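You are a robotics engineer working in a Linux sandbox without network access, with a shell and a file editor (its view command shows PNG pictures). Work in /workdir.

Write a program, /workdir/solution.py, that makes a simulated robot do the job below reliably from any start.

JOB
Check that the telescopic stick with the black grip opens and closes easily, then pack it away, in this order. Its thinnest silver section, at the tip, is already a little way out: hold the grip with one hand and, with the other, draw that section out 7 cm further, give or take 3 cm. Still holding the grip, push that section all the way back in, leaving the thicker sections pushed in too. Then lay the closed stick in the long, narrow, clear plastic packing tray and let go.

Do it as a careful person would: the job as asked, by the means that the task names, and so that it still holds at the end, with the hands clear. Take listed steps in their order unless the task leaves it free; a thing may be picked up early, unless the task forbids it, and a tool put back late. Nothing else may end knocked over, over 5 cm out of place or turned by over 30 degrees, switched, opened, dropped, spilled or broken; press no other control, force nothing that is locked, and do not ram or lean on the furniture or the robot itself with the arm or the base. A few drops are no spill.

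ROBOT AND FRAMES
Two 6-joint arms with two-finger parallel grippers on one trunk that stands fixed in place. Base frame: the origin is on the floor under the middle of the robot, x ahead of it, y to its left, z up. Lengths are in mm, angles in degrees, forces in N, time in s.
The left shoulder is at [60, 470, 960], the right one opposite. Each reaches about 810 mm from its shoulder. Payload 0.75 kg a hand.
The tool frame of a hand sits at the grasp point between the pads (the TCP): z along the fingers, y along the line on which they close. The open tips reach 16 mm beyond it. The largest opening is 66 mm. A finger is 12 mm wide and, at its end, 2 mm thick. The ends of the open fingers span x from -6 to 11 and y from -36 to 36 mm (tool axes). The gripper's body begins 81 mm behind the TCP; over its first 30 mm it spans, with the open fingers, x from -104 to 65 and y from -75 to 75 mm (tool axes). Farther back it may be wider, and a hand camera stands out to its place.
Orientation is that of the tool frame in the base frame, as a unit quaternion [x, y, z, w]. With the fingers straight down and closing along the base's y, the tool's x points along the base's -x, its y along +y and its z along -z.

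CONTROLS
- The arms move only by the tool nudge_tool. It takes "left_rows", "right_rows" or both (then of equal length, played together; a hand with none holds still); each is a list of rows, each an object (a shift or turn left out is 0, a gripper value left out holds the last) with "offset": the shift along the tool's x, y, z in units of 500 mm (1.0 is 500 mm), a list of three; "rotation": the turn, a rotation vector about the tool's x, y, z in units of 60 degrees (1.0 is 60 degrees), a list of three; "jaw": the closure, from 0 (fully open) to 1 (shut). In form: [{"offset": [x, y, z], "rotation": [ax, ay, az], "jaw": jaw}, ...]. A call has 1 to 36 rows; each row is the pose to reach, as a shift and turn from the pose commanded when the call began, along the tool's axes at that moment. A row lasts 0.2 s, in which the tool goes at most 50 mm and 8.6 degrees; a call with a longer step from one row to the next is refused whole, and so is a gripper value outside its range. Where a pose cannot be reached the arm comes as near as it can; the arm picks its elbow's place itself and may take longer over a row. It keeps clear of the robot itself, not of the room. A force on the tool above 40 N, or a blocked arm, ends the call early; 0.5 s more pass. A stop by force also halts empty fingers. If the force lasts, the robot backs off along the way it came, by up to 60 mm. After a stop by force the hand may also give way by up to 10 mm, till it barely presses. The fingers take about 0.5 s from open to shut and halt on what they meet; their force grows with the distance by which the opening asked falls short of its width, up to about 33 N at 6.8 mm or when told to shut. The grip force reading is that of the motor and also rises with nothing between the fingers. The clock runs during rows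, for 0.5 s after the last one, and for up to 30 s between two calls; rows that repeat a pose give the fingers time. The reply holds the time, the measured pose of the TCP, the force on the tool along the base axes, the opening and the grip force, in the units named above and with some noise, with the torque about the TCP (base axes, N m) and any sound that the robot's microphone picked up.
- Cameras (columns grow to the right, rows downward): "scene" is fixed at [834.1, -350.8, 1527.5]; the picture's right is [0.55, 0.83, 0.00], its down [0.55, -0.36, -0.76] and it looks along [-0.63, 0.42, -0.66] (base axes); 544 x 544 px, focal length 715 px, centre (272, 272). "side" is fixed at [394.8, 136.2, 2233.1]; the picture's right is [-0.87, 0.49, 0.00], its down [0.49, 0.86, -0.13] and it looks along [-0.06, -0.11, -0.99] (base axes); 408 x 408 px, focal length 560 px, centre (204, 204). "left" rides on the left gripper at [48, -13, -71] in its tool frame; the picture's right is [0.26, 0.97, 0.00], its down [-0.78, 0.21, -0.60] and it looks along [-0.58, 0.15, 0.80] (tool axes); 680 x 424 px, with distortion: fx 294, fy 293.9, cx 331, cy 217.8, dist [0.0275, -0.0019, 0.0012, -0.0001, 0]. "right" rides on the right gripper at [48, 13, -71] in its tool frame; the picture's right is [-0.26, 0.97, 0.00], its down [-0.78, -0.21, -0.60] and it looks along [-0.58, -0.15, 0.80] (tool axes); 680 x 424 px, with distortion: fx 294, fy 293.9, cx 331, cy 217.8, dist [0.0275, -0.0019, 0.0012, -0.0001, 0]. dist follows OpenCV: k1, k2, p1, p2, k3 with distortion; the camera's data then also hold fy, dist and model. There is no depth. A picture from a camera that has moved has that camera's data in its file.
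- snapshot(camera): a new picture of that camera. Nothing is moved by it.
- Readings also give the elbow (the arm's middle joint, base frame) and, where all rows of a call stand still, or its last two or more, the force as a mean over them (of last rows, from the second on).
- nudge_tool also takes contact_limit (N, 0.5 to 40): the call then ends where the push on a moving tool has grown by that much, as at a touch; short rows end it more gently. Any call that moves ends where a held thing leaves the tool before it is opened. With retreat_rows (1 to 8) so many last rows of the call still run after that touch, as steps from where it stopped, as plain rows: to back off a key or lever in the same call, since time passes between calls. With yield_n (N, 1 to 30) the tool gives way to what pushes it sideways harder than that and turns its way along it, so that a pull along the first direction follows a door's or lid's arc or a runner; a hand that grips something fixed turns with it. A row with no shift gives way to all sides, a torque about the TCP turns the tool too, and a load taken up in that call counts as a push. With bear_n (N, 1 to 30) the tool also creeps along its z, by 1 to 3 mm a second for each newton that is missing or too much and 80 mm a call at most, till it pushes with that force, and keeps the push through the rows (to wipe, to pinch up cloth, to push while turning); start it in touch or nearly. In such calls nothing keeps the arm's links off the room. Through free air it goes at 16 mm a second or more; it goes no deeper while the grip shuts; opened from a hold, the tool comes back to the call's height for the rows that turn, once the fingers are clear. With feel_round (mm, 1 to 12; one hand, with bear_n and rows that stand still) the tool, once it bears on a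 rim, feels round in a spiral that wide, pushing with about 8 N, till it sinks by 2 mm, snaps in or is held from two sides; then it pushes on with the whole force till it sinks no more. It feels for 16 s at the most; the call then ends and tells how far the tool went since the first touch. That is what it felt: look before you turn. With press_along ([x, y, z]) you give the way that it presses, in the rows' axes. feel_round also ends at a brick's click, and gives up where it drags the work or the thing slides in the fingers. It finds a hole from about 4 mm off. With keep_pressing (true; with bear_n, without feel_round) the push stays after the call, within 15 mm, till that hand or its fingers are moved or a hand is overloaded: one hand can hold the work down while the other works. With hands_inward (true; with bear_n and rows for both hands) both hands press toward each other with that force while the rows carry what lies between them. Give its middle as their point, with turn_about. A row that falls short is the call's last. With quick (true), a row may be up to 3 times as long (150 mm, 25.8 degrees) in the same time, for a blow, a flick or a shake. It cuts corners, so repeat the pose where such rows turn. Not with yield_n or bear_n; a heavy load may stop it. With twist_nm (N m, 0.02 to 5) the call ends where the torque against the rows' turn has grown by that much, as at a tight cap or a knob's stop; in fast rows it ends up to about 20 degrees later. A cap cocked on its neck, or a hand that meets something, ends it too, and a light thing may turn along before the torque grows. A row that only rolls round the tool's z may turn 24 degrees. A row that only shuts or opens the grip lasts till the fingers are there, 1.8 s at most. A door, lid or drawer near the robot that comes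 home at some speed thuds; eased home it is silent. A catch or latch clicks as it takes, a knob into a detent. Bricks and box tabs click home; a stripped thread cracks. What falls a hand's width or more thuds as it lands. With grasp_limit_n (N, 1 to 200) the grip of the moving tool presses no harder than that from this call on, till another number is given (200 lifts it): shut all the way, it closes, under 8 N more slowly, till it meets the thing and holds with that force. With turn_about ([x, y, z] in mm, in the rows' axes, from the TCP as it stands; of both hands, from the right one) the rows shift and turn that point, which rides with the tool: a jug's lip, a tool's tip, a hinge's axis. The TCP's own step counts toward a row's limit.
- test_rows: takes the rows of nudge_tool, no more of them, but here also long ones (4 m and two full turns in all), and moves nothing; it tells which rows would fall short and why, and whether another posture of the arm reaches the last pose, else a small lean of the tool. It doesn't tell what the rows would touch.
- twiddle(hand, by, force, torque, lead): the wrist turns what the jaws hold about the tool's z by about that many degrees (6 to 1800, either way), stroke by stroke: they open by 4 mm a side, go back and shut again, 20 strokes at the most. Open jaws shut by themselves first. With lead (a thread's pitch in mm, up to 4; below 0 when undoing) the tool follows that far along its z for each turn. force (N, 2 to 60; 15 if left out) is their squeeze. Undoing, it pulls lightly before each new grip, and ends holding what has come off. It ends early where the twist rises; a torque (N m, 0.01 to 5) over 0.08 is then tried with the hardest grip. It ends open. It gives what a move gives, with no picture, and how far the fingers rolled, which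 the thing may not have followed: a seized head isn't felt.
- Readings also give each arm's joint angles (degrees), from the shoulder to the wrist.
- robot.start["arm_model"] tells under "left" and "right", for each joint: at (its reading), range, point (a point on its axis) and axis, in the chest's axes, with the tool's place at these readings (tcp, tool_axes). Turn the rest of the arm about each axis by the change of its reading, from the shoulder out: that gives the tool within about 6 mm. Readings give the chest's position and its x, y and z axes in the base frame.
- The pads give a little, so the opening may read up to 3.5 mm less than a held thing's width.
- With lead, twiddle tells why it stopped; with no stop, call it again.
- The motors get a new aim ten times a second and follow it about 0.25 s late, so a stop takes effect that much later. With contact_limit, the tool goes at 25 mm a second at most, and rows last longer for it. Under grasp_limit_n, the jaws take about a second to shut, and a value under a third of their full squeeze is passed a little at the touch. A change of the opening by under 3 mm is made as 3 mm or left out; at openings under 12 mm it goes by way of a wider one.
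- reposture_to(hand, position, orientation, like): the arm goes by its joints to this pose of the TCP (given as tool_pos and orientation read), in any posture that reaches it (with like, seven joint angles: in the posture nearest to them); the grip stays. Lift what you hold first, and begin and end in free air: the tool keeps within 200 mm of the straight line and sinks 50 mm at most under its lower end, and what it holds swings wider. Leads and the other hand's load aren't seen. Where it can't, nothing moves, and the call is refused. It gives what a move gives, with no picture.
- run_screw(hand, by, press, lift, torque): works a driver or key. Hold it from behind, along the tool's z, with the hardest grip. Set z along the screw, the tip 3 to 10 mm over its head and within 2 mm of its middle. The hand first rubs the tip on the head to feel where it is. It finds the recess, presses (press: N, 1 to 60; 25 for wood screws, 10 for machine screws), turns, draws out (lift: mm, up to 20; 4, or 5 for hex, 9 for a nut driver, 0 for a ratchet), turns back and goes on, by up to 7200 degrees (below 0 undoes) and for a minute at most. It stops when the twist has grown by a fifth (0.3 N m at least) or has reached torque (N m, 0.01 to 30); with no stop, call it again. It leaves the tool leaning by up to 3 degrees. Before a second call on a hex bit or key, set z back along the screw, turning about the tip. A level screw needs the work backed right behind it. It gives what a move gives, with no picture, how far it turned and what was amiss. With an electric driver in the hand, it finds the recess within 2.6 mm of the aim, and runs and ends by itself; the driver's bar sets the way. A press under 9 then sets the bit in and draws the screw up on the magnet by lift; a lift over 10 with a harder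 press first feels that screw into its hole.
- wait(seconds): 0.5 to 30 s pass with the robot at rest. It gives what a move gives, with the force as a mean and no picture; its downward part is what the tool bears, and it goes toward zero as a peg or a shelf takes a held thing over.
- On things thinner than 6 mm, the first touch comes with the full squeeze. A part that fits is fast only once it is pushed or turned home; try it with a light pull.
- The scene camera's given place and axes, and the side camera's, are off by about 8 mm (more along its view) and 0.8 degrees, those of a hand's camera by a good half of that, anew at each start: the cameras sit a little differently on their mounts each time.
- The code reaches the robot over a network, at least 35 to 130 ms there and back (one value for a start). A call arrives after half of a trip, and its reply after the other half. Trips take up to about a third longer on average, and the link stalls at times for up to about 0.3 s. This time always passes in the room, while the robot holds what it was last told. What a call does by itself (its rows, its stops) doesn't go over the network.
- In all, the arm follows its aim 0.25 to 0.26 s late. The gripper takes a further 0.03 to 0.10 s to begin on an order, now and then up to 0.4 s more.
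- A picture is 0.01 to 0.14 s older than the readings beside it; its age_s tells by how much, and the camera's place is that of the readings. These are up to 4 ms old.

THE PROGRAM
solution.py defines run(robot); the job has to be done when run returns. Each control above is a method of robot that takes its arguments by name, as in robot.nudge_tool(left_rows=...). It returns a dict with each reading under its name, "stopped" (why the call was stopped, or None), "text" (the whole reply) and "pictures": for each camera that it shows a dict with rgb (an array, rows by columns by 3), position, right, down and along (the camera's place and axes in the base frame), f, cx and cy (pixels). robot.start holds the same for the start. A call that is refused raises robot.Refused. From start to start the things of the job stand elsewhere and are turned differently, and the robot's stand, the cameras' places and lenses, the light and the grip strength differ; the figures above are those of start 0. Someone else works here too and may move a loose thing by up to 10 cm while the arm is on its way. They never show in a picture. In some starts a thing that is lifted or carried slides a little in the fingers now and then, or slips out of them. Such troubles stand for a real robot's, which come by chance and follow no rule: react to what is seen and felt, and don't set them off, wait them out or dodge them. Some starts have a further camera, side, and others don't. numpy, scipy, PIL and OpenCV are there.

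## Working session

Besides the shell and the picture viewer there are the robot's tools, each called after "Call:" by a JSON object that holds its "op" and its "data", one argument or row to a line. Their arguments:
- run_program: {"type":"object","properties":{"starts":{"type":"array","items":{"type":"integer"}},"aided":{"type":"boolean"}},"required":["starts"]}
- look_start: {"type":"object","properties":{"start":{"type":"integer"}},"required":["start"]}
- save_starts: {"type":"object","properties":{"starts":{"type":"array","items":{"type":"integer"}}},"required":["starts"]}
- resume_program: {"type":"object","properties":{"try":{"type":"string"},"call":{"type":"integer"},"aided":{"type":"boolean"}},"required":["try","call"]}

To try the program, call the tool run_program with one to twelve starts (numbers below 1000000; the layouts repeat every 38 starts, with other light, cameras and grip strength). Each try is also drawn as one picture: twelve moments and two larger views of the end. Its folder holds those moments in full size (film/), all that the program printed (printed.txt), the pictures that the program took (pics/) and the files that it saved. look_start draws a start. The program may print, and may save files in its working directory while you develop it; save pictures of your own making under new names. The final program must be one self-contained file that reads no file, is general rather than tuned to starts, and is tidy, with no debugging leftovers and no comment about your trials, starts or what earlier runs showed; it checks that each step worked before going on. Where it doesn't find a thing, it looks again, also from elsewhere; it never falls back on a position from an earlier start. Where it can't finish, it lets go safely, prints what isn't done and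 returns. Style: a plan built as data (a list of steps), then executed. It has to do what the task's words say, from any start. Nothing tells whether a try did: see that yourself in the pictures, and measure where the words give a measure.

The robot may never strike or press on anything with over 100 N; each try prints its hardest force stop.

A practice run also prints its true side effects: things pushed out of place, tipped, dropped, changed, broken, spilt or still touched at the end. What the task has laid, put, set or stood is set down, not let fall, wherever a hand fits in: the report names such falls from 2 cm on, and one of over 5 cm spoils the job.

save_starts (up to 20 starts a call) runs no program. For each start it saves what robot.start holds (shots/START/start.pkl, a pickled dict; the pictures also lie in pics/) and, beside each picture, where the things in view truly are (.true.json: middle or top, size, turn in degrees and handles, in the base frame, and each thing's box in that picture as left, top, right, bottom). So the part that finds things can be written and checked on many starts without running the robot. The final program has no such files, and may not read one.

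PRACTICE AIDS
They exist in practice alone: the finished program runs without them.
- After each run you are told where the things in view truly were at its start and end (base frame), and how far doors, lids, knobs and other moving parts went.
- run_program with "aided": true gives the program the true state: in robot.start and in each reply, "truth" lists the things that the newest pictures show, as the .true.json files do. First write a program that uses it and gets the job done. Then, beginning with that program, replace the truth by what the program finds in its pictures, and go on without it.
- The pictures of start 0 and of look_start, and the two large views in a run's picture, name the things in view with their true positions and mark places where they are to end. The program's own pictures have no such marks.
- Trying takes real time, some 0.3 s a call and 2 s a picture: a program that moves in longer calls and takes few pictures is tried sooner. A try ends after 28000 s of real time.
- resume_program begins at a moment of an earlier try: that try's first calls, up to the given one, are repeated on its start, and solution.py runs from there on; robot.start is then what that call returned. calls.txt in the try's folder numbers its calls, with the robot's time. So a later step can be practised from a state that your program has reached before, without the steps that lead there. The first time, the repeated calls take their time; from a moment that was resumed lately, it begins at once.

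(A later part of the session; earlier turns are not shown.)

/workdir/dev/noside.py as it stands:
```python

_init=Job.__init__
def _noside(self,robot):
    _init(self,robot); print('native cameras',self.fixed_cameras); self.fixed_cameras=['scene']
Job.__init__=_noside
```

Call:
{"op": "run_program", "data": {
  "starts": [133,666,3859,9522,29549,57024,152025,342026,456028,760030,2121,12230],
  "aided": true
}}

```text
start 133: the simulator could not run this start; take another

start 666: the program ran to its end; ended at 130 s after 111 calls; force stops 0; side effects: none; picture: runs/016_start666/film.png
truly, at the start (base frame, mm): telescopic stick middle [456.0, 138.0, 940.0], turned -79.0 degrees; stick tip section middle [442.0, 63.0, 940.0], slid to 35.0 (shut 0.0, open 218.0); clear packing tray middle [602.0, 43.0, 937.0], turned 87.0 degrees; stick fourth section middle [452.0, 118.0, 940.0], slid to 0.0 (shut 0.0, open 218.0); stick third section middle [453.0, 122.0, 940.0], slid to 0.0 (shut 0.0, open 218.0); stick second section middle [454.0, 126.0, 940.0], slid to 0.0 (shut 0.0, open 218.0); stick first section middle [454.0, 130.0, 940.0], slid to 0.0 (shut 0.0, open 218.0); foam windscreen middle [248.0, 382.0, 1300.0], turned 72.0 degrees; microphone middle [286.0, 412.0, 1254.0], turned to 0.0 degrees (shut 0.0, open 25.0); wrist cord middle [546.0, 280.0, 932.0]; zip case lid middle [512.0, 355.0, 945.0], turned to 167.3 degrees (shut 0.0, open 178.0); lid pocket cord middle [516.0, 357.0, 950.0]; white charging lead middle [495.0, 375.0, 940.0]; lid pocket cord middle [532.0, 358.0, 950.0]; lid pocket cord middle [545.0, 360.0, 950.0]; quick start card middle [546.0, 360.0, 943.0], turned 95.0 degrees
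truly, at the end (base frame, mm): telescopic stick middle [600.0, 60.0, 944.0], turned 177.0 degrees; stick tip section middle [598.0, 18.0, 944.0], slid to 0.0 (shut 0.0, open 218.0); clear packing tray middle [602.0, 43.0, 937.0], turned 87.0 degrees; mirror tip middle [695.0, -175.0, 952.0], turned 68.0 degrees; magnet tip middle [710.0, -130.0, 956.0], turned 63.0 degrees; hook tip middle [695.0, -85.0, 960.0], turned 59.0 degrees; practice drain pipe middle [748.0, -490.0, 990.0], turned 90.0 degrees; practice wall middle [510.0, -710.0, 1080.0], turned 90.0 degrees
truly, parts that move: stick tip section slides from 0 (shut) to 218 (open) mm: 35 at the start, -0 to 106.6 on the way, 0 at the end; stick fourth section slides from 0 (shut) to 218 (open) mm: 0 at the start, 0 to 0.6 on the way, 0 at the end; stick third section slides from 0 (shut) to 218 (open) mm: 0 at the start, 0 to 0.6 on the way, 0 at the end; stick second section slides from 0 (shut) to 218 (open) mm: 0 at the start, 0 to 0.5 on the way, 0 at the end; stick first section slides from 0 (shut) to 218 (open) mm: 0 at the start, 0 to 0.5 on the way, 0 at the end; microphone turns from 0 (shut) to 25 (open) degrees: 0 at the start, 0 to 0 on the way, 0 at the end; zip case lid turns from 0 (shut) to 178 (open) degrees: 167.3 at the start, 167.3 to 167.3 on the way, 167.3 at the end; camera power button slides from 0 (shut) to 2 (open) mm: -0 at the start, -0 to -0 on the way, -0 at the end
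native cameras ['scene', 'side']
The stick has been opened and closed, and lies in the tray.

start 3859: the program ran to its end; ended at 127 s after 106 calls; force stops 0; side effects: none; picture: runs/016_start3859/film.png
truly, at the start (base frame, mm): telescopic stick middle [456.0, 188.0, 940.0], turned -79.0 degrees; stick tip section middle [442.0, 113.0, 940.0], slid to 35.0 (shut 0.0, open 218.0); clear packing tray middle [556.0, 51.0, 937.0], turned -82.0 degrees; stick third section middle [453.0, 172.0, 940.0], slid to 0.0 (shut 0.0, open 218.0); stick second section middle [454.0, 176.0, 940.0], slid to 0.0 (shut 0.0, open 218.0); stick first section middle [454.0, 180.0, 940.0], slid to 0.0 (shut 0.0, open 218.0); microphone middle [286.0, 462.0, 1254.0], turned to 0.0 degrees (shut 0.0, open 25.0); wrist cord middle [546.0, 330.0, 932.0]; zip case lid middle [512.0, 405.0, 945.0], turned to 167.3 degrees (shut 0.0, open 178.0); white charging lead middle [495.0, 425.0, 940.0]; quick start card middle [546.0, 410.0, 943.0], turned 95.0 degrees
truly, at the end (base frame, mm): telescopic stick middle [555.0, 67.0, 945.0], turned 8.0 degrees; stick tip section middle [561.0, 26.0, 945.0], slid to 0.0 (shut 0.0, open 218.0); clear packing tray middle [556.0, 51.0, 937.0], turned -82.0 degrees; mirror tip middle [695.0, -125.0, 952.0], turned 68.0 degrees; stick fourth section middle [558.0, 46.0, 945.0], slid to 0.0 (shut 0.0, open 218.0); stick third section middle [558.0, 50.0, 945.0], slid to 0.0 (shut 0.0, open 218.0); stick second section middle [557.0, 54.0, 945.0], slid to 0.0 (shut 0.0, open 218.0); magnet tip middle [710.0, -80.0, 956.0], turned 63.0 degrees; stick first section middle [556.0, 58.0, 945.0], slid to 0.0 (shut 0.0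, open 218.0); practice drain pipe middle [748.0, -440.0, 990.0], turned 90.0 degrees; practice wall middle [510.0, -660.0, 1080.0], turned 90.0 degrees; hook tip middle [695.0, -35.0, 960.0], turned 59.0 degrees
truly, parts that move: stick tip section slides from 0 (shut) to 218 (open) mm: 35 at the start, -0 to 102.8 on the way, 0 at the end; stick third section slides from 0 (shut) to 218 (open) mm: 0 at the start, 0 to 0.5 on the way, 0 at the end; stick second section slides from 0 (shut) to 218 (open) mm: 0 at the start, 0 to 0.5 on the way, 0 at the end; stick first section slides from 0 (shut) to 218 (open) mm: 0 at the start, 0 to 0.4 on the way, 0 at the end; microphone turns from 0 (shut) to 25 (open) degrees: 0 at the start, 0 to 0 on the way, 0 at the end; zip case lid turns from 0 (shut) to 178 (open) degrees: 167.3 at the start, 167.3 to 167.3 on the way, 167.3 at the end; camera power button slides from 0 (shut) to 2 (open) mm: -0 at the start, -0 to -0 on the way, -0 at the end; camera light button slides from 0 (shut) to 2 (open) mm: -0 at the start, -0 to -0 on the way, -0 at the end
native cameras ['scene', 'side']
The stick has been opened and closed, and lies in the tray.

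start 9522: the program ran to its end; ended at 174 s after 146 calls; force stops 0; side effects: none; picture: runs/016_start9522/film.png
truly, at the start (base frame, mm): telescopic stick middle [506.0, 238.0, 940.0], turned -79.0 degrees; stick tip section middle [492.0, 163.0, 940.0], slid to 35.0 (shut 0.0, open 218.0); clear packing tray middle [653.0, 127.0, 937.0], turned -85.0 degrees; stick first section middle [504.0, 230.0, 940.0], slid to 0.0 (shut 0.0, open 218.0); foam windscreen middle [298.0, 482.0, 1300.0], turned 72.0 degrees; wrist cord middle [596.0, 380.0, 932.0]; zip case lid middle [562.0, 455.0, 945.0], turned to 167.3 degrees (shut 0.0, open 178.0); lid pocket cord middle [566.0, 457.0, 950.0]; white charging lead middle [545.0, 475.0, 940.0]; lid pocket cord middle [582.0, 458.0, 950.0]; lid pocket cord middle [595.0, 460.0, 950.0]; quick start card middle [596.0, 460.0, 943.0], turned 95.0 degrees; lid pocket cord middle [608.0, 461.0, 950.0]
truly, at the end (base frame, mm): telescopic stick middle [648.0, 145.0, 944.0], turned -13.0 degrees; stick tip section middle [652.0, 103.0, 944.0], slid to 0.0 (shut 0.0, open 218.0); clear packing tray middle [650.0, 127.0, 937.0], turned -84.0 degrees; practice wall middle [560.0, -610.0, 1080.0], turned 90.0 degrees; mirror tip middle [745.0, -75.0, 952.0], turned 68.0 degrees; practice drain pipe middle [798.0, -390.0, 990.0], turned 90.0 degrees
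truly, parts that move: stick tip section slides from 0 (shut) to 218 (open) mm: 35 at the start, -0 to 102.4 on the way, 0 at the end; stick first section slides from 0 (shut) to 218 (open) mm: 0 at the start, 0 to 0.5 on the way, 0 at the end; zip case lid turns from 0 (shut) to 178 (open) degrees: 167.3 at the start, 167.3 to 167.4 on the way, 167.4 at the end; camera power button slides from 0 (shut) to 2 (open) mm: -0 at the start, -0 to -0 on the way, -0 at the end; camera light button slides from 0 (shut) to 2 (open) mm: -0 at the start, -0 to -0 on the way, -0 at the end; stick fourth section slides from 0 (shut) to 218 (open) mm: 0 at the start, 0 to 0.6 on the way, 0 at the end; stick third section slides from 0 (shut) to 218 (open) mm: 0 at the start, 0 to 0.5 on the way, 0 at the end; stick second section slides from 0 (shut) to 218 (open) mm: 0 at the start, 0 to 0.5 on the way, 0 at the end
native cameras ['scene', 'side']
The stick has been opened and closed, and lies in the tray.

start 29549: the program ran to its end; ended at 156 s after 118 calls; force stops 0; side effects: none; picture: runs/016_start29549/film.png
truly, at the start (base frame, mm): telescopic stick middle [456.0, 138.0, 940.0], turned -79.0 degrees; stick tip section middle [442.0, 63.0, 940.0], slid to 35.0 (shut 0.0, open 218.0); clear packing tray middle [565.0, -11.0, 937.0], turned 93.0 degrees; microphone lead middle [356.0, 567.0, 1205.0]; microphone bracket middle [301.0, 492.0, 1328.0], turned to 0.0 degrees (shut 0.0, open -25.0); microphone middle [287.0, 413.0, 1246.0], turned to 0.0 degrees (shut 0.0, open 25.0); boom lock knob middle [326.0, 541.0, 1360.0], turned to 0.0 degrees (shut 0.0, open 120.0); warranty card middle [397.0, 505.0, 930.0], turned 107.0 degrees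; specification leaflet middle [436.0, 549.0, 931.0], its own corners [[501.0, 492.0, 930.0], [502.0, 507.0, 931.0], [363.0, 520.0, 931.0], [362.0, 505.0, 931.0]], 57% lying open; foam windscreen middle [249.0, 383.0, 1291.0], turned 72.0 degrees; camera box middle [549.0, 690.0, 976.0], turned -1.0 degrees; upper boom arm middle [460.0, 792.0, 1343.0], turned to 0.8 degrees (shut 0.0, open -30.0); zip case middle [504.0, 442.0, 940.0], turned 95.0 degrees; case zip middle [554.0, 496.0, 948.0], slid to 0.0 (shut 104.0, open 0.0); user guide leaflet middle [577.0, 561.0, 931.0], its own corners [[644.0, 507.0, 930.0], [645.0, 522.0, 930.0], [505.0, 529.0, 930.0], [504.0, 514.0, 930.0]], 57% lying open; camera box dust flap middle [643.0, 688.0, 1022.0], turned to 88.8 degrees (shut 0.0, open 140.0)
truly, at the end (base frame, mm): telescopic stick middle [567.0, 5.0, 945.0], turned 3.0 degrees; stick tip section middle [569.0, -36.0, 945.0], slid to 0.0 (shut 0.0, open 218.0); clear packing tray middle [566.0, -11.0, 937.0], turned 93.0 degrees; mirror tip middle [695.0, -175.0, 952.0], turned 68.0 degrees; magnet tip middle [710.0, -130.0, 956.0], turned 63.0 degrees; hook tip middle [695.0, -85.0, 960.0], turned 59.0 degrees; practice drain pipe middle [748.0, -490.0, 990.0], turned 90.0 degrees
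truly, parts that move: stick tip section slides from 0 (shut) to 218 (open) mm: 35 at the start, -0 to 103.1 on the way, 0 at the end; microphone bracket turns from 0 (shut) to -25 (open) degrees: 0 at the start, 0 to 0 on the way, 0 at the end; microphone turns from 0 (shut) to 25 (open) degrees: 0 at the start, 0 to 0 on the way, 0 at the end; boom lock knob turns from 0 (shut) to 120 (open) degrees: 0 at the start, 0 to 0 on the way, 0 at the end; upper boom arm turns from 0 (shut) to -30 (open) degrees: 0.8 at the start, 0.8 to 0.8 on the way, 0.8 at the end; case zip slides from 104 (shut) to 0 (open) mm: 0 at the start, 0 to 0 on the way, 0 at the end; camera box dust flap turns from 0 (shut) to 140 (open) degrees: 88.8 at the start, 88.8 to 88.8 on the way, 88.8 at the end; zip case lid turns from 0 (shut) to 178 (open) degrees: 167.3 at the start, 167.3 to 167.3 on the way, 167.3 at the end
native cameras ['scene', 'side']
The stick has been opened and closed, and lies in the tray.

start 57024: the program ran to its end; ended at 124 s after 115 calls; force stops 0; side effects: none; picture: runs/016_start57024/film.png
truly, at the start (base frame, mm): telescopic stick middle [456.0, 88.0, 940.0], turned -79.0 degrees; stick tip section middle [442.0, 13.0, 940.0], slid to 35.0 (shut 0.0, open 218.0); clear packing tray middle [534.0, 26.0, 937.0], turned 93.0 degrees; stick second section middle [454.0, 76.0, 940.0], slid to 0.0 (shut 0.0, open 218.0); stick first section middle [454.0, 80.0, 940.0], slid to 0.0 (shut 0.0, open 218.0); stick third section middle [453.0, 72.0, 940.0], slid to 0.0 (shut 0.0, open 218.0); stick fourth section middle [452.0, 68.0, 940.0], slid to 0.0 (shut 0.0, open 218.0); foam windscreen middle [248.0, 332.0, 1300.0],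 turned 72.0 degrees; microphone middle [286.0, 362.0, 1254.0], turned to 0.0 degrees (shut 0.0, open 25.0); zip case lid middle [512.0, 305.0, 945.0], turned to 167.3 degrees (shut 0.0, open 178.0); wrist cord middle [546.0, 230.0, 932.0]; lid pocket cord middle [516.0, 307.0, 950.0]; white charging lead middle [495.0, 325.0, 940.0]; lid pocket cord middle [532.0, 308.0, 950.0]; lid pocket cord middle [545.0, 310.0, 950.0]; microphone bracket middle [301.0, 441.0, 1335.0], turned to 0.0 degrees (shut 0.0, open -25.0)
truly, at the end (base frame, mm): telescopic stick middle [536.0, 42.0, 945.0], turned 3.0 degrees; stick tip section middle [539.0, 0.0, 945.0], slid to 0.0 (shut 0.0, open 218.0); clear packing tray middle [535.0, 26.0, 937.0], turned 94.0 degrees; mirror tip middle [695.0, -225.0, 952.0], turned 68.0 degrees; magnet tip middle [710.0, -180.0, 956.0], turned 63.0 degrees; hook tip middle [695.0, -135.0, 960.0], turned 59.0 degrees; stick first section middle [537.0, 33.0, 945.0], slid to 0.0 (shut 0.0, open 218.0); inspection camera middle [680.0, 39.0, 943.0], turned 98.0 degrees; practice drain pipe middle [748.0, -540.0, 990.0], turned 90.0 degrees
truly, parts that move: stick tip section slides from 0 (shut) to 218 (open) mm: 35 at the start, -0 to 102 on the way, 0 at the end; stick second section slides from 0 (shut) to 218 (open) mm: 0 at the start, 0 to 0.4 on the way, 0 at the end; stick first section slides from 0 (shut) to 218 (open) mm: 0 at the start, 0 to 0.4 on the way, 0 at the end; stick third section slides from 0 (shut) to 218 (open) mm: 0 at the start, 0 to 0.5 on the way, 0 at the end; stick fourth section slides from 0 (shut) to 218 (open) mm: 0 at the start, 0 to 0.6 on the way, 0 at the end; microphone turns from 0 (shut) to 25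 (open) degrees: 0 at the start, 0 to 0 on the way, 0 at the end; zip case lid turns from 0 (shut) to 178 (open) degrees: 167.3 at the start, 167.3 to 167.4 on the way, 167.4 at the end; microphone bracket turns from 0 (shut) to -25 (open) degrees: 0 at the start, 0 to 0 on the way, 0 at the end
native cameras ['scene', 'side']
The stick has been opened and closed, and lies in the tray.

start 152025: the program ran to its end; ended at 141 s after 116 calls; force stops 0; side effects: none; picture: runs/016_start152025/film.png
truly, at the start (base frame, mm): telescopic stick middle [456.0, 138.0, 940.0], turned -79.0 degrees; stick tip section middle [442.0, 63.0, 940.0], slid to 35.0 (shut 0.0, open 218.0); clear packing tray middle [588.0, 27.0, 937.0], turned -105.0 degrees; stick fourth section middle [452.0, 118.0, 940.0], slid to 0.0 (shut 0.0, open 218.0); stick third section middle [453.0, 122.0, 940.0], slid to 0.0 (shut 0.0, open 218.0); stick second section middle [454.0, 126.0, 940.0], slid to 0.0 (shut 0.0, open 218.0); stick first section middle [454.0, 130.0, 940.0], slid to 0.0 (shut 0.0, open 218.0); wrist cord middle [546.0, 280.0, 932.0]; zip case lid middle [512.0, 355.0, 945.0], turned to 167.3 degrees (shut 0.0, open 178.0); quick start card middle [546.0, 360.0, 943.0], turned 95.0 degrees; lid pocket cord middle [558.0, 361.0, 950.0]
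truly, at the end (base frame, mm): telescopic stick middle [596.0, 42.0, 945.0], turned -15.0 degrees; stick tip section middle [585.0, 1.0, 945.0], slid to 0.0 (shut 0.0, open 218.0); clear packing tray middle [588.0, 27.0, 937.0], turned -105.0 degrees; mirror tip middle [695.0, -175.0, 952.0], turned 68.0 degrees; magnet tip middle [710.0, -130.0, 956.0], turned 63.0 degrees; hook tip middle [695.0, -85.0, 960.0], turned 59.0 degrees; practice drain pipe middle [748.0, -490.0, 990.0], turned 90.0 degrees; practice wall middle [510.0, -710.0, 1080.0], turned 90.0 degrees
truly, parts that move: stick tip section slides from 0 (shut) to 218 (open) mm: 35 at the start, -0 to 102.7 on the way, 0 at the end; stick fourth section slides from 0 (shut) to 218 (open) mm: 0 at the start, 0 to 0.5 on the way, 0 at the end; stick third section slides from 0 (shut) to 218 (open) mm: 0 at the start, 0 to 0.5 on the way, 0 at the end; stick second section slides from 0 (shut) to 218 (open) mm: 0 at the start, 0 to 0.4 on the way, 0 at the end; stick first section slides from 0 (shut) to 218 (open) mm: 0 at the start, 0 to 0.4 on the way, 0 at the end; zip case lid turns from 0 (shut) to 178 (open) degrees: 167.3 at the start, 167.3 to 167.4 on the way, 167.4 at the end; camera power button slides from 0 (shut) to 2 (open) mm: -0 at the start, -0 to -0 on the way, -0 at the end; camera light button slides from 0 (shut) to 2 (open) mm: -0 at the start, -0 to -0 on the way, -0 at the end
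native cameras ['scene', 'side']
The stick has been opened and closed, and lies in the tray.

start 342026: the program ran to its end; ended at 233 s after 164 calls; force stops 1, the hardest at 40 N; side effects: none; picture: runs/016_start342026/film.png
truly, at the start (base frame, mm): telescopic stick middle [506.0, 188.0, 940.0], turned -79.0 degrees; stick tip section middle [492.0, 113.0, 940.0], slid to 35.0 (shut 0.0, open 218.0); clear packing tray middle [641.0, 14.0, 937.0], turned 86.0 degrees; microphone lead middle [405.0, 615.0, 1211.0]; microphone middle [336.0, 462.0, 1254.0], turned to 0.0 degrees (shut 0.0, open 25.0); microphone bracket middle [351.0, 541.0, 1335.0], turned to 0.0 degrees (shut 0.0, open -25.0); boom lock knob middle [376.0, 591.0, 1367.0], turned to 0.0 degrees (shut 0.0, open 120.0); foam windscreen middle [298.0, 432.0, 1300.0], turned 72.0 degrees; warranty card middle [447.0, 555.0, 930.0], turned 107.0 degrees; specification leaflet middle [486.0, 599.0, 931.0], its own corners [[551.0, 542.0, 930.0], [552.0, 557.0, 931.0], [413.0, 570.0, 931.0], [412.0, 555.0, 931.0]], 57% lying open; upper boom arm middle [509.0, 841.0, 1347.0], turned to 0.0 degrees (shut 0.0, open -30.0); camera box middle [599.0, 740.0, 976.0], turned -1.0 degrees; zip case middle [554.0, 492.0, 940.0], turned 95.0 degrees; case zip middle [604.0, 546.0, 948.0], slid to 0.0 (shut 104.0, open 0.0); white charging lead middle [545.0, 425.0, 940.0]; user guide leaflet middle [627.0, 611.0, 931.0], its own corners [[694.0, 557.0, 930.0], [695.0, 572.0, 930.0], [555.0, 579.0, 930.0], [554.0, 564.0, 930.0]], 57% lying open
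truly, at the end (base frame, mm): telescopic stick middle [646.0, 31.0, 944.0], turned -4.0 degrees; stick tip section middle [643.0, -11.0, 944.0], slid to 0.0 (shut 0.0, open 218.0); clear packing tray middle [643.0, 13.0, 937.0], turned 85.0 degrees; mirror tip middle [745.0, -125.0, 952.0], turned 68.0 degrees; practice wall middle [560.0, -660.0, 1080.0], turned 90.0 degrees; magnet tip middle [760.0, -80.0, 956.0], turned 63.0 degrees; practice drain pipe middle [798.0, -440.0, 990.0], turned 90.0 degrees; hook tip middle [745.0, -35.0, 960.0], turned 59.0 degrees
truly, parts that move: stick tip section slides from 0 (shut) to 218 (open) mm: 35 at the start, -0 to 104 on the way, 0 at the end; microphone turns from 0 (shut) to 25 (open) degrees: 0 at the start, 0 to 0 on the way, 0 at the end; microphone bracket turns from 0 (shut) to -25 (open) degrees: 0 at the start, 0 to 0 on the way, 0 at the end; boom lock knob turns from 0 (shut) to 120 (open) degrees: 0 at the start, 0 to 0 on the way, 0 at the end; upper boom arm turns from 0 (shut) to -30 (open) degrees: 0 at the start, 0 to 0 on the way, 0 at the end; case zip slides from 104 (shut) to 0 (open) mm: 0 at the start, 0 to 0 on the way, 0 at the end; zip case lid turns from 0 (shut) to 178 (open) degrees: 167.3 at the start, 167.3 to 167.4 on the way, 167.4 at the end; stick fourth section slides from 0 (shut) to 218 (open) mm: 0 at the start, 0 to 0.6 on the way, 0 at the end
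native cameras ['scene', 'side']
  !! 141 row 4 (left hand): the force on the tool passed its limit at 40  []
The stick has been opened and closed, and lies in the tray.

start 456028: the program ran to its end; ended at 181 s after 120 calls; force stops 1, the hardest at 40 N; side effects: none; picture: runs/016_start456028/film.png
truly, at the start (base frame, mm): telescopic stick middle [356.0, 188.0, 940.0], turned -79.0 degrees; stick tip section middle [342.0, 113.0, 940.0], slid to 35.0 (shut 0.0, open 218.0); clear packing tray middle [482.0, 135.0, 937.0], turned -96.0 degrees; warranty card middle [297.0, 555.0, 930.0], turned 107.0 degrees; specification leaflet middle [336.0, 599.0, 931.0], its own corners [[401.0, 542.0, 930.0], [402.0, 557.0, 931.0], [263.0, 570.0, 931.0], [262.0, 555.0, 931.0]], 57% lying open; microphone lead middle [263.0, 617.0, 1211.0]; camera box middle [449.0, 740.0, 976.0], turned -1.0 degrees; zip case middle [404.0, 492.0, 940.0], turned 95.0 degrees; case zip middle [454.0, 546.0, 948.0], slid to 0.0 (shut 104.0, open 0.0); user guide leaflet middle [477.0, 611.0, 931.0], its own corners [[544.0, 557.0, 930.0], [545.0, 572.0, 930.0], [405.0, 579.0, 930.0], [404.0, 564.0, 930.0]], 57% lying open; microphone mute switch middle [219.0, 454.0, 1249.0], slid to 0.0 (shut 0.0, open 10.0); microphone middle [186.0, 462.0, 1254.0], turned to 0.1 degrees (shut 0.0, open 25.0); white charging lead middle [395.0, 425.0, 940.0]; stick fourth section middle [352.0, 168.0, 940.0], slid to 0.0 (shut 0.0, open 218.0); stick third section middle [353.0, 172.0, 940.0], slid to 0.0 (shut 0.0, open 218.0); stick second section middle [354.0, 176.0, 940.0], slid to 0.0 (shut 0.0, open 218.0)
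truly, at the end (base frame, mm): telescopic stick middle [480.0, 153.0, 945.0], turned 174.0 degrees; stick tip section middle [476.0, 111.0, 945.0], slid to 0.0 (shut 0.0, open 218.0); clear packing tray middle [482.0, 135.0, 937.0], turned -96.0 degrees; mirror tip middle [595.0, -125.0, 952.0], turned 68.0 degrees; practice drain pipe middle [648.0, -440.0, 990.0], turned 90.0 degrees; magnet tip middle [610.0, -80.0, 956.0], turned 63.0 degrees; hook tip middle [595.0, -35.0, 960.0], turned 59.0 degrees; practice wall middle [410.0, -660.0, 1080.0], turned 90.0 degrees; practice wall hatch middle [470.0, -658.0, 1014.0], turned to 0.0 degrees (shut 0.0, open 130.0); steel parts dish middle [720.0, -35.0, 944.0], turned 90.0 degrees; stick second section middle [479.0, 140.0, 945.0], slid to 0.0 (shut 0.0, open 218.0); stick first section middle [479.0, 144.0, 945.0], slid to 0.0 (shut 0.0, open 218.0); moisture meter middle [618.0, -640.0, 942.0], turned 100.0 degrees
truly, parts that move: stick tip section slides from 0 (shut) to 218 (open) mm: 35 at the start, -0 to 107.8 on the way, 0 at the end; case zip slides from 104 (shut) to 0 (open) mm: 0 at the start, 0 to 0 on the way, 0 at the end; microphone mute switch slides from 0 (shut) to 10 (open) mm: 0 at the start, 0 to 0 on the way, 0 at the end; microphone turns from 0 (shut) to 25 (open) degrees: 0.1 at the start, 0.1 to 1.2 on the way, 1.2 at the end; stick fourth section slides from 0 (shut) to 218 (open) mm: 0 at the start, 0 to 0.6 on the way, 0 at the end; stick third section slides from 0 (shut) to 218 (open) mm: 0 at the start, 0 to 0.5 on the way, 0 at the end; stick second section slides from 0 (shut) to 218 (open) mm: 0 at the start, 0 to 0.5 on the way, 0 at the end; microphone bracket turns from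 0 (shut) to -25 (open) degrees: 0 at the start, 0 to 0 on the way, 0 at the end
native cameras ['scene', 'side']
  !! 21 row 7 (right hand): the force on the tool passed its limit at 40 []
The stick has been opened and closed, and lies in the tray.

start 760030: the program ran to its end; ended at 136 s after 117 calls; force stops 1, the hardest at 40 N; side effects: none; picture: runs/016_start760030/film.png
truly, at the start (base frame, mm): telescopic stick middle [456.0, 88.0, 940.0], turned -79.0 degrees; stick tip section middle [442.0, 13.0, 940.0], slid to 35.0 (shut 0.0, open 218.0); clear packing tray middle [584.0, 20.0, 937.0], turned -88.0 degrees; stick fourth section middle [452.0, 68.0, 940.0], slid to 0.0 (shut 0.0, open 218.0); stick third section middle [453.0, 72.0, 940.0], slid to 0.0 (shut 0.0, open 218.0); stick second section middle [454.0, 76.0, 940.0], slid to 0.0 (shut 0.0, open 218.0); stick first section middle [454.0, 80.0, 940.0], slid to 0.0 (shut 0.0, open 218.0); foam windscreen middle [248.0, 332.0, 1300.0], turned 72.0 degrees; wrist cord middle [546.0, 230.0, 932.0]; zip case lid middle [512.0, 305.0, 945.0], turned to 167.3 degrees (shut 0.0, open 178.0); lid pocket cord middle [516.0, 307.0, 950.0]; white charging lead middle [495.0, 325.0, 940.0]; lid pocket cord middle [532.0, 308.0, 950.0]; lid pocket cord middle [545.0, 310.0, 950.0]; quick start card middle [546.0, 310.0, 943.0], turned 95.0 degrees; lid pocket cord middle [558.0, 311.0, 950.0]
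truly, at the end (base frame, mm): telescopic stick middle [584.0, 38.0, 945.0], turned 2.0 degrees; stick tip section middle [586.0, -4.0, 945.0], slid to 0.0 (shut 0.0, open 218.0); clear packing tray middle [583.0, 20.0, 937.0], turned -88.0 degrees; mirror tip middle [695.0, -225.0, 952.0], turned 68.0 degrees; magnet tip middle [710.0, -180.0, 956.0], turned 63.0 degrees; hook tip middle [695.0, -135.0, 960.0], turned 59.0 degrees; camera power button middle [682.0, 22.0, 956.0], slid to -0.0 (shut 0.0, open 2.0); camera light button middle [680.0, 39.0, 956.0], slid to -0.0 (shut 0.0, open 2.0); inspection camera middle [680.0, 39.0, 943.0], turned 98.0 degrees; practice drain pipe middle [748.0, -540.0, 990.0], turned 90.0 degrees
truly, parts that move: stick tip section slides from 0 (shut) to 218 (open) mm: 35 at the start, -0 to 103.1 on the way, 0 at the end; stick fourth section slides from 0 (shut) to 218 (open) mm: 0 at the start, 0 to 0.6 on the way, 0 at the end; stick third section slides from 0 (shut) to 218 (open) mm: 0 at the start, 0 to 0.5 on the way, 0 at the end; stick second section slides from 0 (shut) to 218 (open) mm: 0 at the start, 0 to 0.5 on the way, 0 at the end; stick first section slides from 0 (shut) to 218 (open) mm: 0 at the start, 0 to 0.4 on the way, 0 at the end; zip case lid turns from 0 (shut) to 178 (open) degrees: 167.3 at the start, 167.3 to 167.4 on the way, 167.4 at the end; camera light button slides from 0 (shut) to 2 (open) mm: -0 at the start, -0 to -0 on the way, -0 at the end; camera power button slides from 0 (shut) to 2 (open) mm: -0 at the start, -0 to -0 on the way, -0 at the end
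native cameras ['scene', 'side']
  !! 103 row 8 (left hand): the force on the tool passed its limit at 40  []
The stick has been opened and closed, and lies in the tray.

start 2121: the program ran to its end; ended at 189 s after 151 calls; force stops 1, the hardest at 40 N; side effects: none; picture: runs/016_start2121/film.png
truly, at the start (base frame, mm): telescopic stick middle [456.0, 138.0, 940.0], turned -79.0 degrees; stick tip section middle [442.0, 63.0, 940.0], slid to 35.0 (shut 0.0, open 218.0); clear packing tray middle [593.0, -70.0, 937.0], turned 103.0 degrees; stick fourth section middle [452.0, 118.0, 940.0], slid to 0.0 (shut 0.0, open 218.0); stick third section middle [453.0, 122.0, 940.0], slid to 0.0 (shut 0.0, open 218.0); stick second section middle [454.0, 126.0, 940.0], slid to 0.0 (shut 0.0, open 218.0); stick first section middle [454.0, 130.0, 940.0], slid to 0.0 (shut 0.0, open 218.0); wrist cord middle [546.0, 280.0, 932.0]; zip case lid middle [512.0, 355.0, 945.0], turned to 167.3 degrees (shut 0.0, open 178.0); lid pocket cord middle [516.0, 357.0, 950.0]; white charging lead middle [495.0, 375.0, 940.0]; lid pocket cord middle [532.0, 358.0, 950.0]; lid pocket cord middle [545.0, 360.0, 950.0]; quick start card middle [546.0, 360.0, 943.0], turned 95.0 degrees; lid pocket cord middle [558.0, 361.0, 950.0]; small white plug middle [554.0, 371.0, 944.0], turned 95.0 degrees
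truly, at the end (base frame, mm): telescopic stick middle [593.0, -53.0, 945.0], turned 13.0 degrees; stick tip section middle [602.0, -94.0, 945.0], slid to 0.0 (shut 0.0, open 218.0); clear packing tray middle [593.0, -70.0, 937.0], turned 103.0 degrees; stick fourth section middle [598.0, -73.0, 945.0], slid to 0.0 (shut 0.0, open 218.0); stick third section middle [597.0, -69.0, 945.0], slid to 0.0 (shut 0.0, open 218.0); stick second section middle [596.0, -65.0, 945.0], slid to 0.0 (shut 0.0, open 218.0); stick first section middle [595.0, -62.0, 945.0], slid to 0.0 (shut 0.0, open 218.0); mirror tip middle [695.0, -175.0, 952.0], turned 68.0 degrees; magnet tip middle [710.0, -130.0, 956.0], turned 63.0 degrees; hook tip middle [695.0, -85.0, 960.0], turned 59.0 degrees; practice drain pipe middle [748.0, -490.0, 990.0], turned 90.0 degrees; practice wall middle [510.0, -710.0, 1080.0], turned 90.0 degrees
truly, parts that move: stick tip section slides from 0 (shut) to 218 (open) mm: 35 at the start, -0 to 107.5 on the way, 0 at the end; stick fourth section slides from 0 (shut) to 218 (open) mm: 0 at the start, 0 to 0.6 on the way, 0 at the end; stick third section slides from 0 (shut) to 218 (open) mm: 0 at the start, 0 to 0.5 on the way, 0 at the end; stick second section slides from 0 (shut) to 218 (open) mm: 0 at the start, 0 to 0.5 on the way, 0 at the end; stick first section slides from 0 (shut) to 218 (open) mm: 0 at the start, 0 to 0.4 on the way, 0 at the end; zip case lid turns from 0 (shut) to 178 (open) degrees: 167.3 at the start, 167.3 to 167.4 on the way, 167.4 at the end; camera power button slides from 0 (shut) to 2 (open) mm: -0 at the start, -0 to -0 on the way, -0 at the end; camera light button slides from 0 (shut) to 2 (open) mm: -0 at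 the start, -0 to -0 on the way, -0 at the end
native cameras ['scene', 'side']
Setback while trying to take the black grip in the left hand: things lie otherwise than was planned for.
  !! 122 row 7 (right hand): the force on the tool passed its limit at 40 []
The stick has been opened and closed, and lies in the tray.

start 12230: the program ran to its end; ended at 185 s after 130 calls; force stops 1, the hardest at 40 N; side effects: none; picture: runs/016_start12230/film.png
truly, at the start (base frame, mm): telescopic stick middle [456.0, 138.0, 940.0], turned -79.0 degrees; stick tip section middle [442.0, 63.0, 940.0], slid to 35.0 (shut 0.0, open 218.0); clear packing tray middle [579.0, 5.0, 937.0], turned -78.0 degrees; microphone lead middle [356.0, 566.0, 1211.0]; warranty card middle [397.0, 505.0, 930.0], turned 107.0 degrees; specification leaflet middle [436.0, 549.0, 931.0], its own corners [[501.0, 492.0, 930.0], [502.0, 507.0, 931.0], [363.0, 520.0, 931.0], [362.0, 505.0, 931.0]], 57% lying open; camera box middle [549.0, 690.0, 976.0], turned -1.0 degrees; zip case middle [504.0, 442.0, 940.0], turned 95.0 degrees; user guide leaflet middle [577.0, 561.0, 931.0], its own corners [[644.0, 507.0, 930.0], [645.0, 522.0, 930.0], [505.0, 529.0, 930.0], [504.0, 514.0, 930.0]], 57% lying open; stick first section middle [454.0, 130.0, 940.0], slid to 0.0 (shut 0.0, open 218.0); camera box dust flap middle [643.0, 688.0, 1022.0], turned to 88.8 degrees (shut 0.0, open 140.0); white charging lead middle [495.0, 375.0, 940.0]; camera box inner flap middle [647.0, 665.0, 976.0], turned to 93.0 degrees (shut 0.0, open 150.0); mirror tip middle [695.0, -175.0, 952.0], turned 68.0 degrees; boom swivel post middle [550.0, 934.0, 1007.0], turned to -0.0 degrees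 (shut 0.0, open 60.0); lid pocket cord middle [516.0, 357.0, 950.0]
truly, at the end (base frame, mm): telescopic stick middle [580.0, 20.0, 945.0], turned 12.0 degrees; stick tip section middle [589.0, -21.0, 945.0], slid to 0.0 (shut 0.0, open 218.0); clear packing tray middle [579.0, 5.0, 937.0], turned -78.0 degrees; mirror tip middle [695.0, -175.0, 952.0], turned 68.0 degrees; stick third section middle [583.0, 4.0, 945.0], slid to 0.0 (shut 0.0, open 218.0); stick second section middle [583.0, 8.0, 945.0], slid to 0.0 (shut 0.0, open 218.0); stick first section middle [582.0, 11.0, 945.0], slid to 0.0 (shut 0.0, open 218.0); magnet tip middle [710.0, -130.0, 956.0], turned 63.0 degrees; hook tip middle [695.0, -85.0, 960.0], turned 59.0 degrees; practice drain pipe middle [748.0, -490.0, 990.0], turned 90.0 degrees; practice wall middle [510.0, -710.0, 1080.0], turned 90.0 degrees
truly, parts that move: stick tip section slides from 0 (shut) to 218 (open) mm: 35 at the start, -0 to 103.5 on the way, 0 at the end; stick first section slides from 0 (shut) to 218 (open) mm: 0 at the start, 0 to 0.4 on the way, 0 at the end; camera box dust flap turns from 0 (shut) to 140 (open) degrees: 88.8 at the start, 88.8 to 88.8 on the way, 88.8 at the end; camera box inner flap turns from 0 (shut) to 150 (open) degrees: 93 at the start, 93 to 93 on the way, 93 at the end; boom swivel post turns from 0 (shut) to 60 (open) degrees: -0 at the start, -0 to -0 on the way, -0 at the end; zip case lid turns from 0 (shut) to 178 (open) degrees: 167.3 at the start, 167.3 to 167.3 on the way, 167.3 at the end; camera power button slides from 0 (shut) to 2 (open) mm: -0 at the start, -0 to -0 on the way, -0 at the end; camera light button slides from 0 (shut) to 2 (open) mm: -0 at the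 start, -0 to -0 on the way, -0 at the end
native cameras ['scene', 'side']
  !! 119 row 3 (left hand): the force on the tool passed its limit at 40  []
The stick has been opened and closed, and lies in the tray.
```

```bash
cd /workdir; python dev/summ.py 016; cat dev/kin.py | sed -n '/mic/,$p' | head -50; python - <<'E'
import pickle
log=pickle.load(open('/workdir/runs/016_start456028/log.pkl','rb'))
for i,e in enumerate(log):
    t=e[-1].get('truth')
    if t:
        for x in (t if isinstance(t,list) else t['things']):
            if x['name'] in('microphone',): print(i,{k:v for k,v in x.items() if k not in('name','box')})
E
```

```text
016_start12230 NOSIDE F33.3 r118p20 l-12p32 r195p16 r265p16 rel along2.5 across-1.0 drop12 maxmiss5 [left, right] stops 1
016_start152025 NOSIDE F26.7 r118p20 l-12p24 r196p16 r264p16 rel along0.8 across-1.2 drop13 maxmiss6 [left, right] stops 0
016_start2121 NOSIDE F32.1 r60p32 r118p20 l-28p0 r196p32 r269p32 r46p24 rel along-0.5 across-0.1 drop15 maxmiss6 [left, right] stops 1
     Setback while trying to take the black grip in the left hand: things lie otherwise than was planned for.
016_start29549 NOSIDE F28.2 r118p20 l-28p32 r196p16 r266p16 rel along0.9 across-1.2 drop12 maxmiss6 [left, right] stops 0
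016_start342026 NOSIDE F21.7 l32p12 r90p32 l-28p32 r196p16 r266p16 rel along-1.9 across-2.3 drop13 maxmiss6 [left, right] stops 1
016_start3859 NOSIDE F32.7 r118p32 l-12p24 r195p16 r264p16 rel along0.9 across0.2 drop8 maxmiss5 [left, right] stops 0
016_start456028 NOSIDE F29.2 r60p32 l-28p0 r196p32 r270p32 rel along-0.1 across0.2 drop12 maxmiss5 [left, right] stops 1
016_start57024 NOSIDE F26.8 r60p32 l-28p24 r195p16 r264p16 rel along0.9 across-1.2 drop11 maxmiss5 [left, right] stops 0
016_start666 NOSIDE F32.0 r60p32 l-12p32 r196p16 r268p16 rel along0.0 across-0.9 drop10 maxmiss5 [left, right] stops 0
016_start760030 NOSIDE F33.0 r32p32 l-12p32 r196p16 r265p16 rel along-1.1 across-2.4 drop11 maxmiss6 [left, right] stops 1
016_start9522 NOSIDE F33.1 l60p-10 r118p32 l-28p32 r195p16 r264p16 rel along-1.2 across-1.4 drop10 maxmiss5 [left, right] stops 0
0 {'centre': [186.0, 462.0, 1254.0], 'handles': [[209.0, 480.0, 1225.0]], 'moves': 'turns', 'axis': [0.24, 0.72, 0.65], 'pivot': [179.0, 456.0, 1262.0], 'now': 0.1, 'shut_open': [0.0, 25.0]}
1 {'centre': [186.0, 462.0, 1254.0], 'handles': [[210.0, 480.0, 1225.0]], 'moves': 'turns', 'axis': [0.24, 0.72, 0.65], 'pivot': [179.0, 456.0, 1262.0], 'now': 0.1, 'shut_open': [0.0, 25.0]}
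2 {'centre': [186.0, 462.0, 1254.0], 'handles': [[210.0, 480.0, 1225.0]], 'moves': 'turns', 'axis': [0.24, 0.72, 0.65], 'pivot': [179.0, 456.0, 1262.0], 'now': 0.1, 'shut_open': [0.0, 25.0]}
3 {'centre': [186.0, 462.0, 1254.0], 'handles': [[210.0, 480.0, 1225.0]], 'moves': 'turns', 'axis': [0.24, 0.72, 0.65], 'pivot': [179.0, 456.0, 1262.0], 'now': 0.1, 'shut_open': [0.0, 25.0]}
4 {'centre': [186.0, 462.0, 1254.0], 'handles': [[210.0, 480.0, 1225.0]], 'moves': 'turns', 'axis': [0.24, 0.72, 0.65], 'pivot': [179.0, 456.0, 1262.0], 'now': 0.1, 'shut_open': [0.0, 25.0]}
5 {'centre': [186.0, 462.0, 1254.0], 'handles': [[210.0, 480.0, 1225.0]], 'moves': 'turns', 'axis': [0.24, 0.72, 0.65], 'pivot': [179.0, 456.0, 1262.0], 'now': 0.1, 'shut_open': [0.0, 25.0]}
6 {'centre': [187.0, 461.0, 1254.0], 'handles': [[211.0, 480.0, 1224.0]], 'moves': 'turns', 'axis': [0.23, 0.72, 0.65], 'pivot': [181.0, 455.0, 1262.0], 'now': 1.2, 'shut_open': [0.0, 25.0]}
```

```bash
cd /workdir && cat dev/kin.py; python - <<'E'
import pickle,numpy as np
log=pickle.load(open('/workdir/runs/016_start456028/log.pkl','rb'))
for i,e in enumerate(log[:12]):
    r=e[-1]
    if 'left_joint angles' in r: print(i,list(e[1]),r['time_s'],r['left_joint angles'],r['left_tool_pos'],r['left_ft_force'])
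t=log[1][-1]['truth']
for x in (t if isinstance(t,list) else t['things']):
    if 'micro' in x['name'] or 'boom' in x['name'] or 'foam' in x['name']: print({k:v for k,v in x.items() if k in('name','centre','size')})
E
```

```text
import numpy as np
from scipy.spatial.transform import Rotation as Rot
def rot(ax,deg): return Rot.from_euler(ax,deg,degrees=True).as_matrix()
TOOL=np.array([[0,0,1.],[0,1,0],[-1,0,0]])
UP,OFF,FORE,HAND=300.,59.55,300.,200.
L1=np.hypot(UP,OFF); BEND=np.degrees(np.arctan2(OFF,UP))
SH={'left':np.array([60,470,960.]),'right':np.array([60,-470,960.])}; SG={'left':-1,'right':1}
def frames(h,q):
    s=SG[h]; A=rot('z',s*q[0]); B=A@rot('y',q[1]); corner=SH[h]+B@[0,0,UP]; el=corner+B@[OFF,0,0]
    C=A@rot('y',q[1]+q[2]-90); wr=el+C[:,0]*FORE; D=C@rot('x',s*q[3]); E=D@rot('y',q[4]); F=E@rot('x',s*q[5])
    return dict(B=B,corner=corner,el=el,C=C,D=D,wr=wr,E=E,R=F@TOOL,p=wr+F[:,0]*HAND)
def fk(h,q): f=frames(h,q); return f['p'],f['R']
def ik(h,p,R):
    s=SG[h]; w=p-R[:,2]*HAND-SH[h]; d=np.linalg.norm(w)
    if d>L1+FORE-.01: return None
    el=np.degrees(np.arctan2(w[2],np.hypot(*w[:2])))
    a=np.degrees(np.arccos((L1**2+d*d-FORE**2)/(2*L1*d))); b=np.degrees(np.arccos((FORE**2+d*d-L1**2)/(2*FORE*d)))
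    q1=s*np.degrees(np.arctan2(w[1],w[0])); q2=90-BEND-el-a; q3=90-q2-(el-b)
    M=(rot('z',s*q1)@rot('y',q2+q3-90)).T@R@TOOL.T
    e=Rot.from_matrix(M).as_euler('XYX',degrees=True)
    return np.array([q1,q2,q3,s*e[0],e[1],s*e[2]])
def box(o,R,lo,hi,step=10):
    ax=[np.linspace(a,b,max(2,int((b-a)/step)+1)) for a,b in zip(lo,hi)]
    P=np.stack(np.meshgrid(*ax,indexing='ij'),-1); m=np.ones(P.shape[:3],bool); m[1:-1,1:-1,1:-1]=False
    return o+P[m]@R.T
def cloud(h,q):
    f=frames(h,q)
    return dict(upper=np.vstack([box(SH[h],f['B'],(-17,-17,0),(17,17,300)),box(f['corner'],f['B'],(-18,-25,-25),(20,25,18)),box(f['corner'],f['B'],(20,-44,-20),(75,44,18))]),
      fore=np.vstack([box(f['el'],f['C'],(-15,-49,-17),(45,49,17)),box(f['el'],f['C'],(45,-30,-17),(65,30,17)),box(f['el'],f['C'],(60,-16,-16),(150,16,16)),box(f['el'],f['C'],(140,-20,-48),(200,20,20)),box(f['el'],f['D'],(200,-27,-20),(316,27,20))]),
      wrist=box(f['wr'],f['E'],(-15,-28,-20),(75,28,42)),
      hand=np.vstack([box(f['p'],f['R'],(-22,-75,-130),(22,75,-75)),box(f['p'],f['R'],(-104,-22,-135),(-20,22,-75)),box(f['p'],f['R'],(31,-30,-88),(65,30,-54)),box(f['p'],f['R'],(-10,-40,-75),(12,40,16))]))
MIC=[((-212,241,1305),(-202,249,1293),38,'foam'),((-180,266,1266),(-140,297,1217),26,'body'),((-140,297,1217),(-127,307,1201),20,'body'),((-121,312,1194),(-106,324,1175),6,'plug'),
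 ((-106,324,1175),(-87,341,1155),3,'lead'),((-87,341,1155),(-90,380,1150),3,'lead'),((-90,380,1150),(-108,440,1205),6,'lead'),((-108,440,1205),(-99,491,1327),6,'lead'),
 ((-167,296,1285),(-151,411,1368),16,'bracket'),((-151,411,1368),(163,905,1310),24,'boom')]
def clear(q,S,h='left'):
    best=(1e9,None,None); o=np.array([S[0],S[1],0.])
    for part,P in cloud(h,q).items():
        for a,b,r,n in MIC:
            a=np.array(a)+o;b=np.array(b)+o; t=np.clip((P-a)@(b-a)/((b-a)@(b-a)),0,1)
            d=np.linalg.norm(P-a-t[:,None]*(b-a),axis=1).min()-r
            if d<best[0]: best=(round(d),part,n)
    return best
def hold_rot(u,pitch,roll):
    """u: horizontal unit vector along which tool -x looks; roll about u"""
    yaw=np.degrees(np.arctan2(u[1],u[0]))
    return rot('z',yaw)@rot('x',roll)@rot('y',-pitch)@np.diag([-1.,1,-1])
0 [] 0.0 [-45.7, -22.3, 0.0, 116.7, -0.2, 85.9, -45.6] [226.6, 641.6, 1037.1] [0.7, 0.0, 0.4]
1 ['right_rows'] 4.8 [-45.9, -22.3, 0.0, 116.8, -0.1, 85.9, -45.7] [226.2, 642.0, 1037.1] [0.5, 0.4, -0.3]
2 ['left_rows'] 7.8 [-69.9, -29.1, 0.0, 119.6, 0.0, 94.6, -20.6] [124.9, 646.8, 1049.4] [5.3, 9.5, 4.6]
3 ['left_rows'] 11.4 [-75.2, -45.8, 0.0, 145.1, -59.1, 85.4, -0.5] [-74.2, 631.4, 1060.0] [6.3, 7.5, 5.4]
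4 ['left_rows'] 13.4 [-74.5, -54.1, 0.0, 166.4, -80.0, 92.3, 0.7] [-116.5, 569.6, 1041.4] [-3.0, 11.5, 1.9]
5 ['left_rows'] 21.0 [104.9, -54.3, 0.0, 166.4, -78.7, 93.1, -0.3] [237.6, 376.9, 1038.8] [1.2, 9.5, -1.4]
6 ['left_rows'] 23.8 [104.7, -4.8, 0.0, 125.2, -79.6, 92.2, 0.1] [182.0, 160.7, 1085.3] [0.8, 12.4, -2.3]
7 ['left_rows'] 25.5 [98.0, 11.8, 0.0, 98.4, -80.1, 91.9, -0.2] [201.5, 62.9, 1107.6] [0.1, 16.4, -1.8]
8 ['left_rows'] 27.7 [79.8, 28.5, 0.0, 65.2, -74.9, 88.3, -0.5] [337.5, 14.3, 1123.8] [-5.4, 20.1, -5.0]
9 ['left_rows'] 30.5 [58.3, 37.0, 0.0, 43.1, -34.5, 86.0, -10.4] [453.5, 48.3, 1056.5] [-14.8, 21.9, -8.3]
10 ['left_rows'] 37.7 [56.9, 38.2, 0.0, 41.8, -0.2, 91.8, -33.0] [364.5, 4.6, 1013.1] [6.4, -11.1, 7.8]
11 ['left_rows'] 39.3 [58.2, 36.1, 0.0, 38.5, 1.7, 94.5, -31.4] [346.0, -2.2, 1051.1] [17.5, -27.9, 12.2]
{'name': 'microphone lead', 'centre': [263.0, 617.0, 1211.0]}
{'name': 'microphone mute switch', 'centre': [219.0, 454.0, 1249.0]}
{'name': 'microphone', 'centre': [186.0, 462.0, 1254.0]}
```

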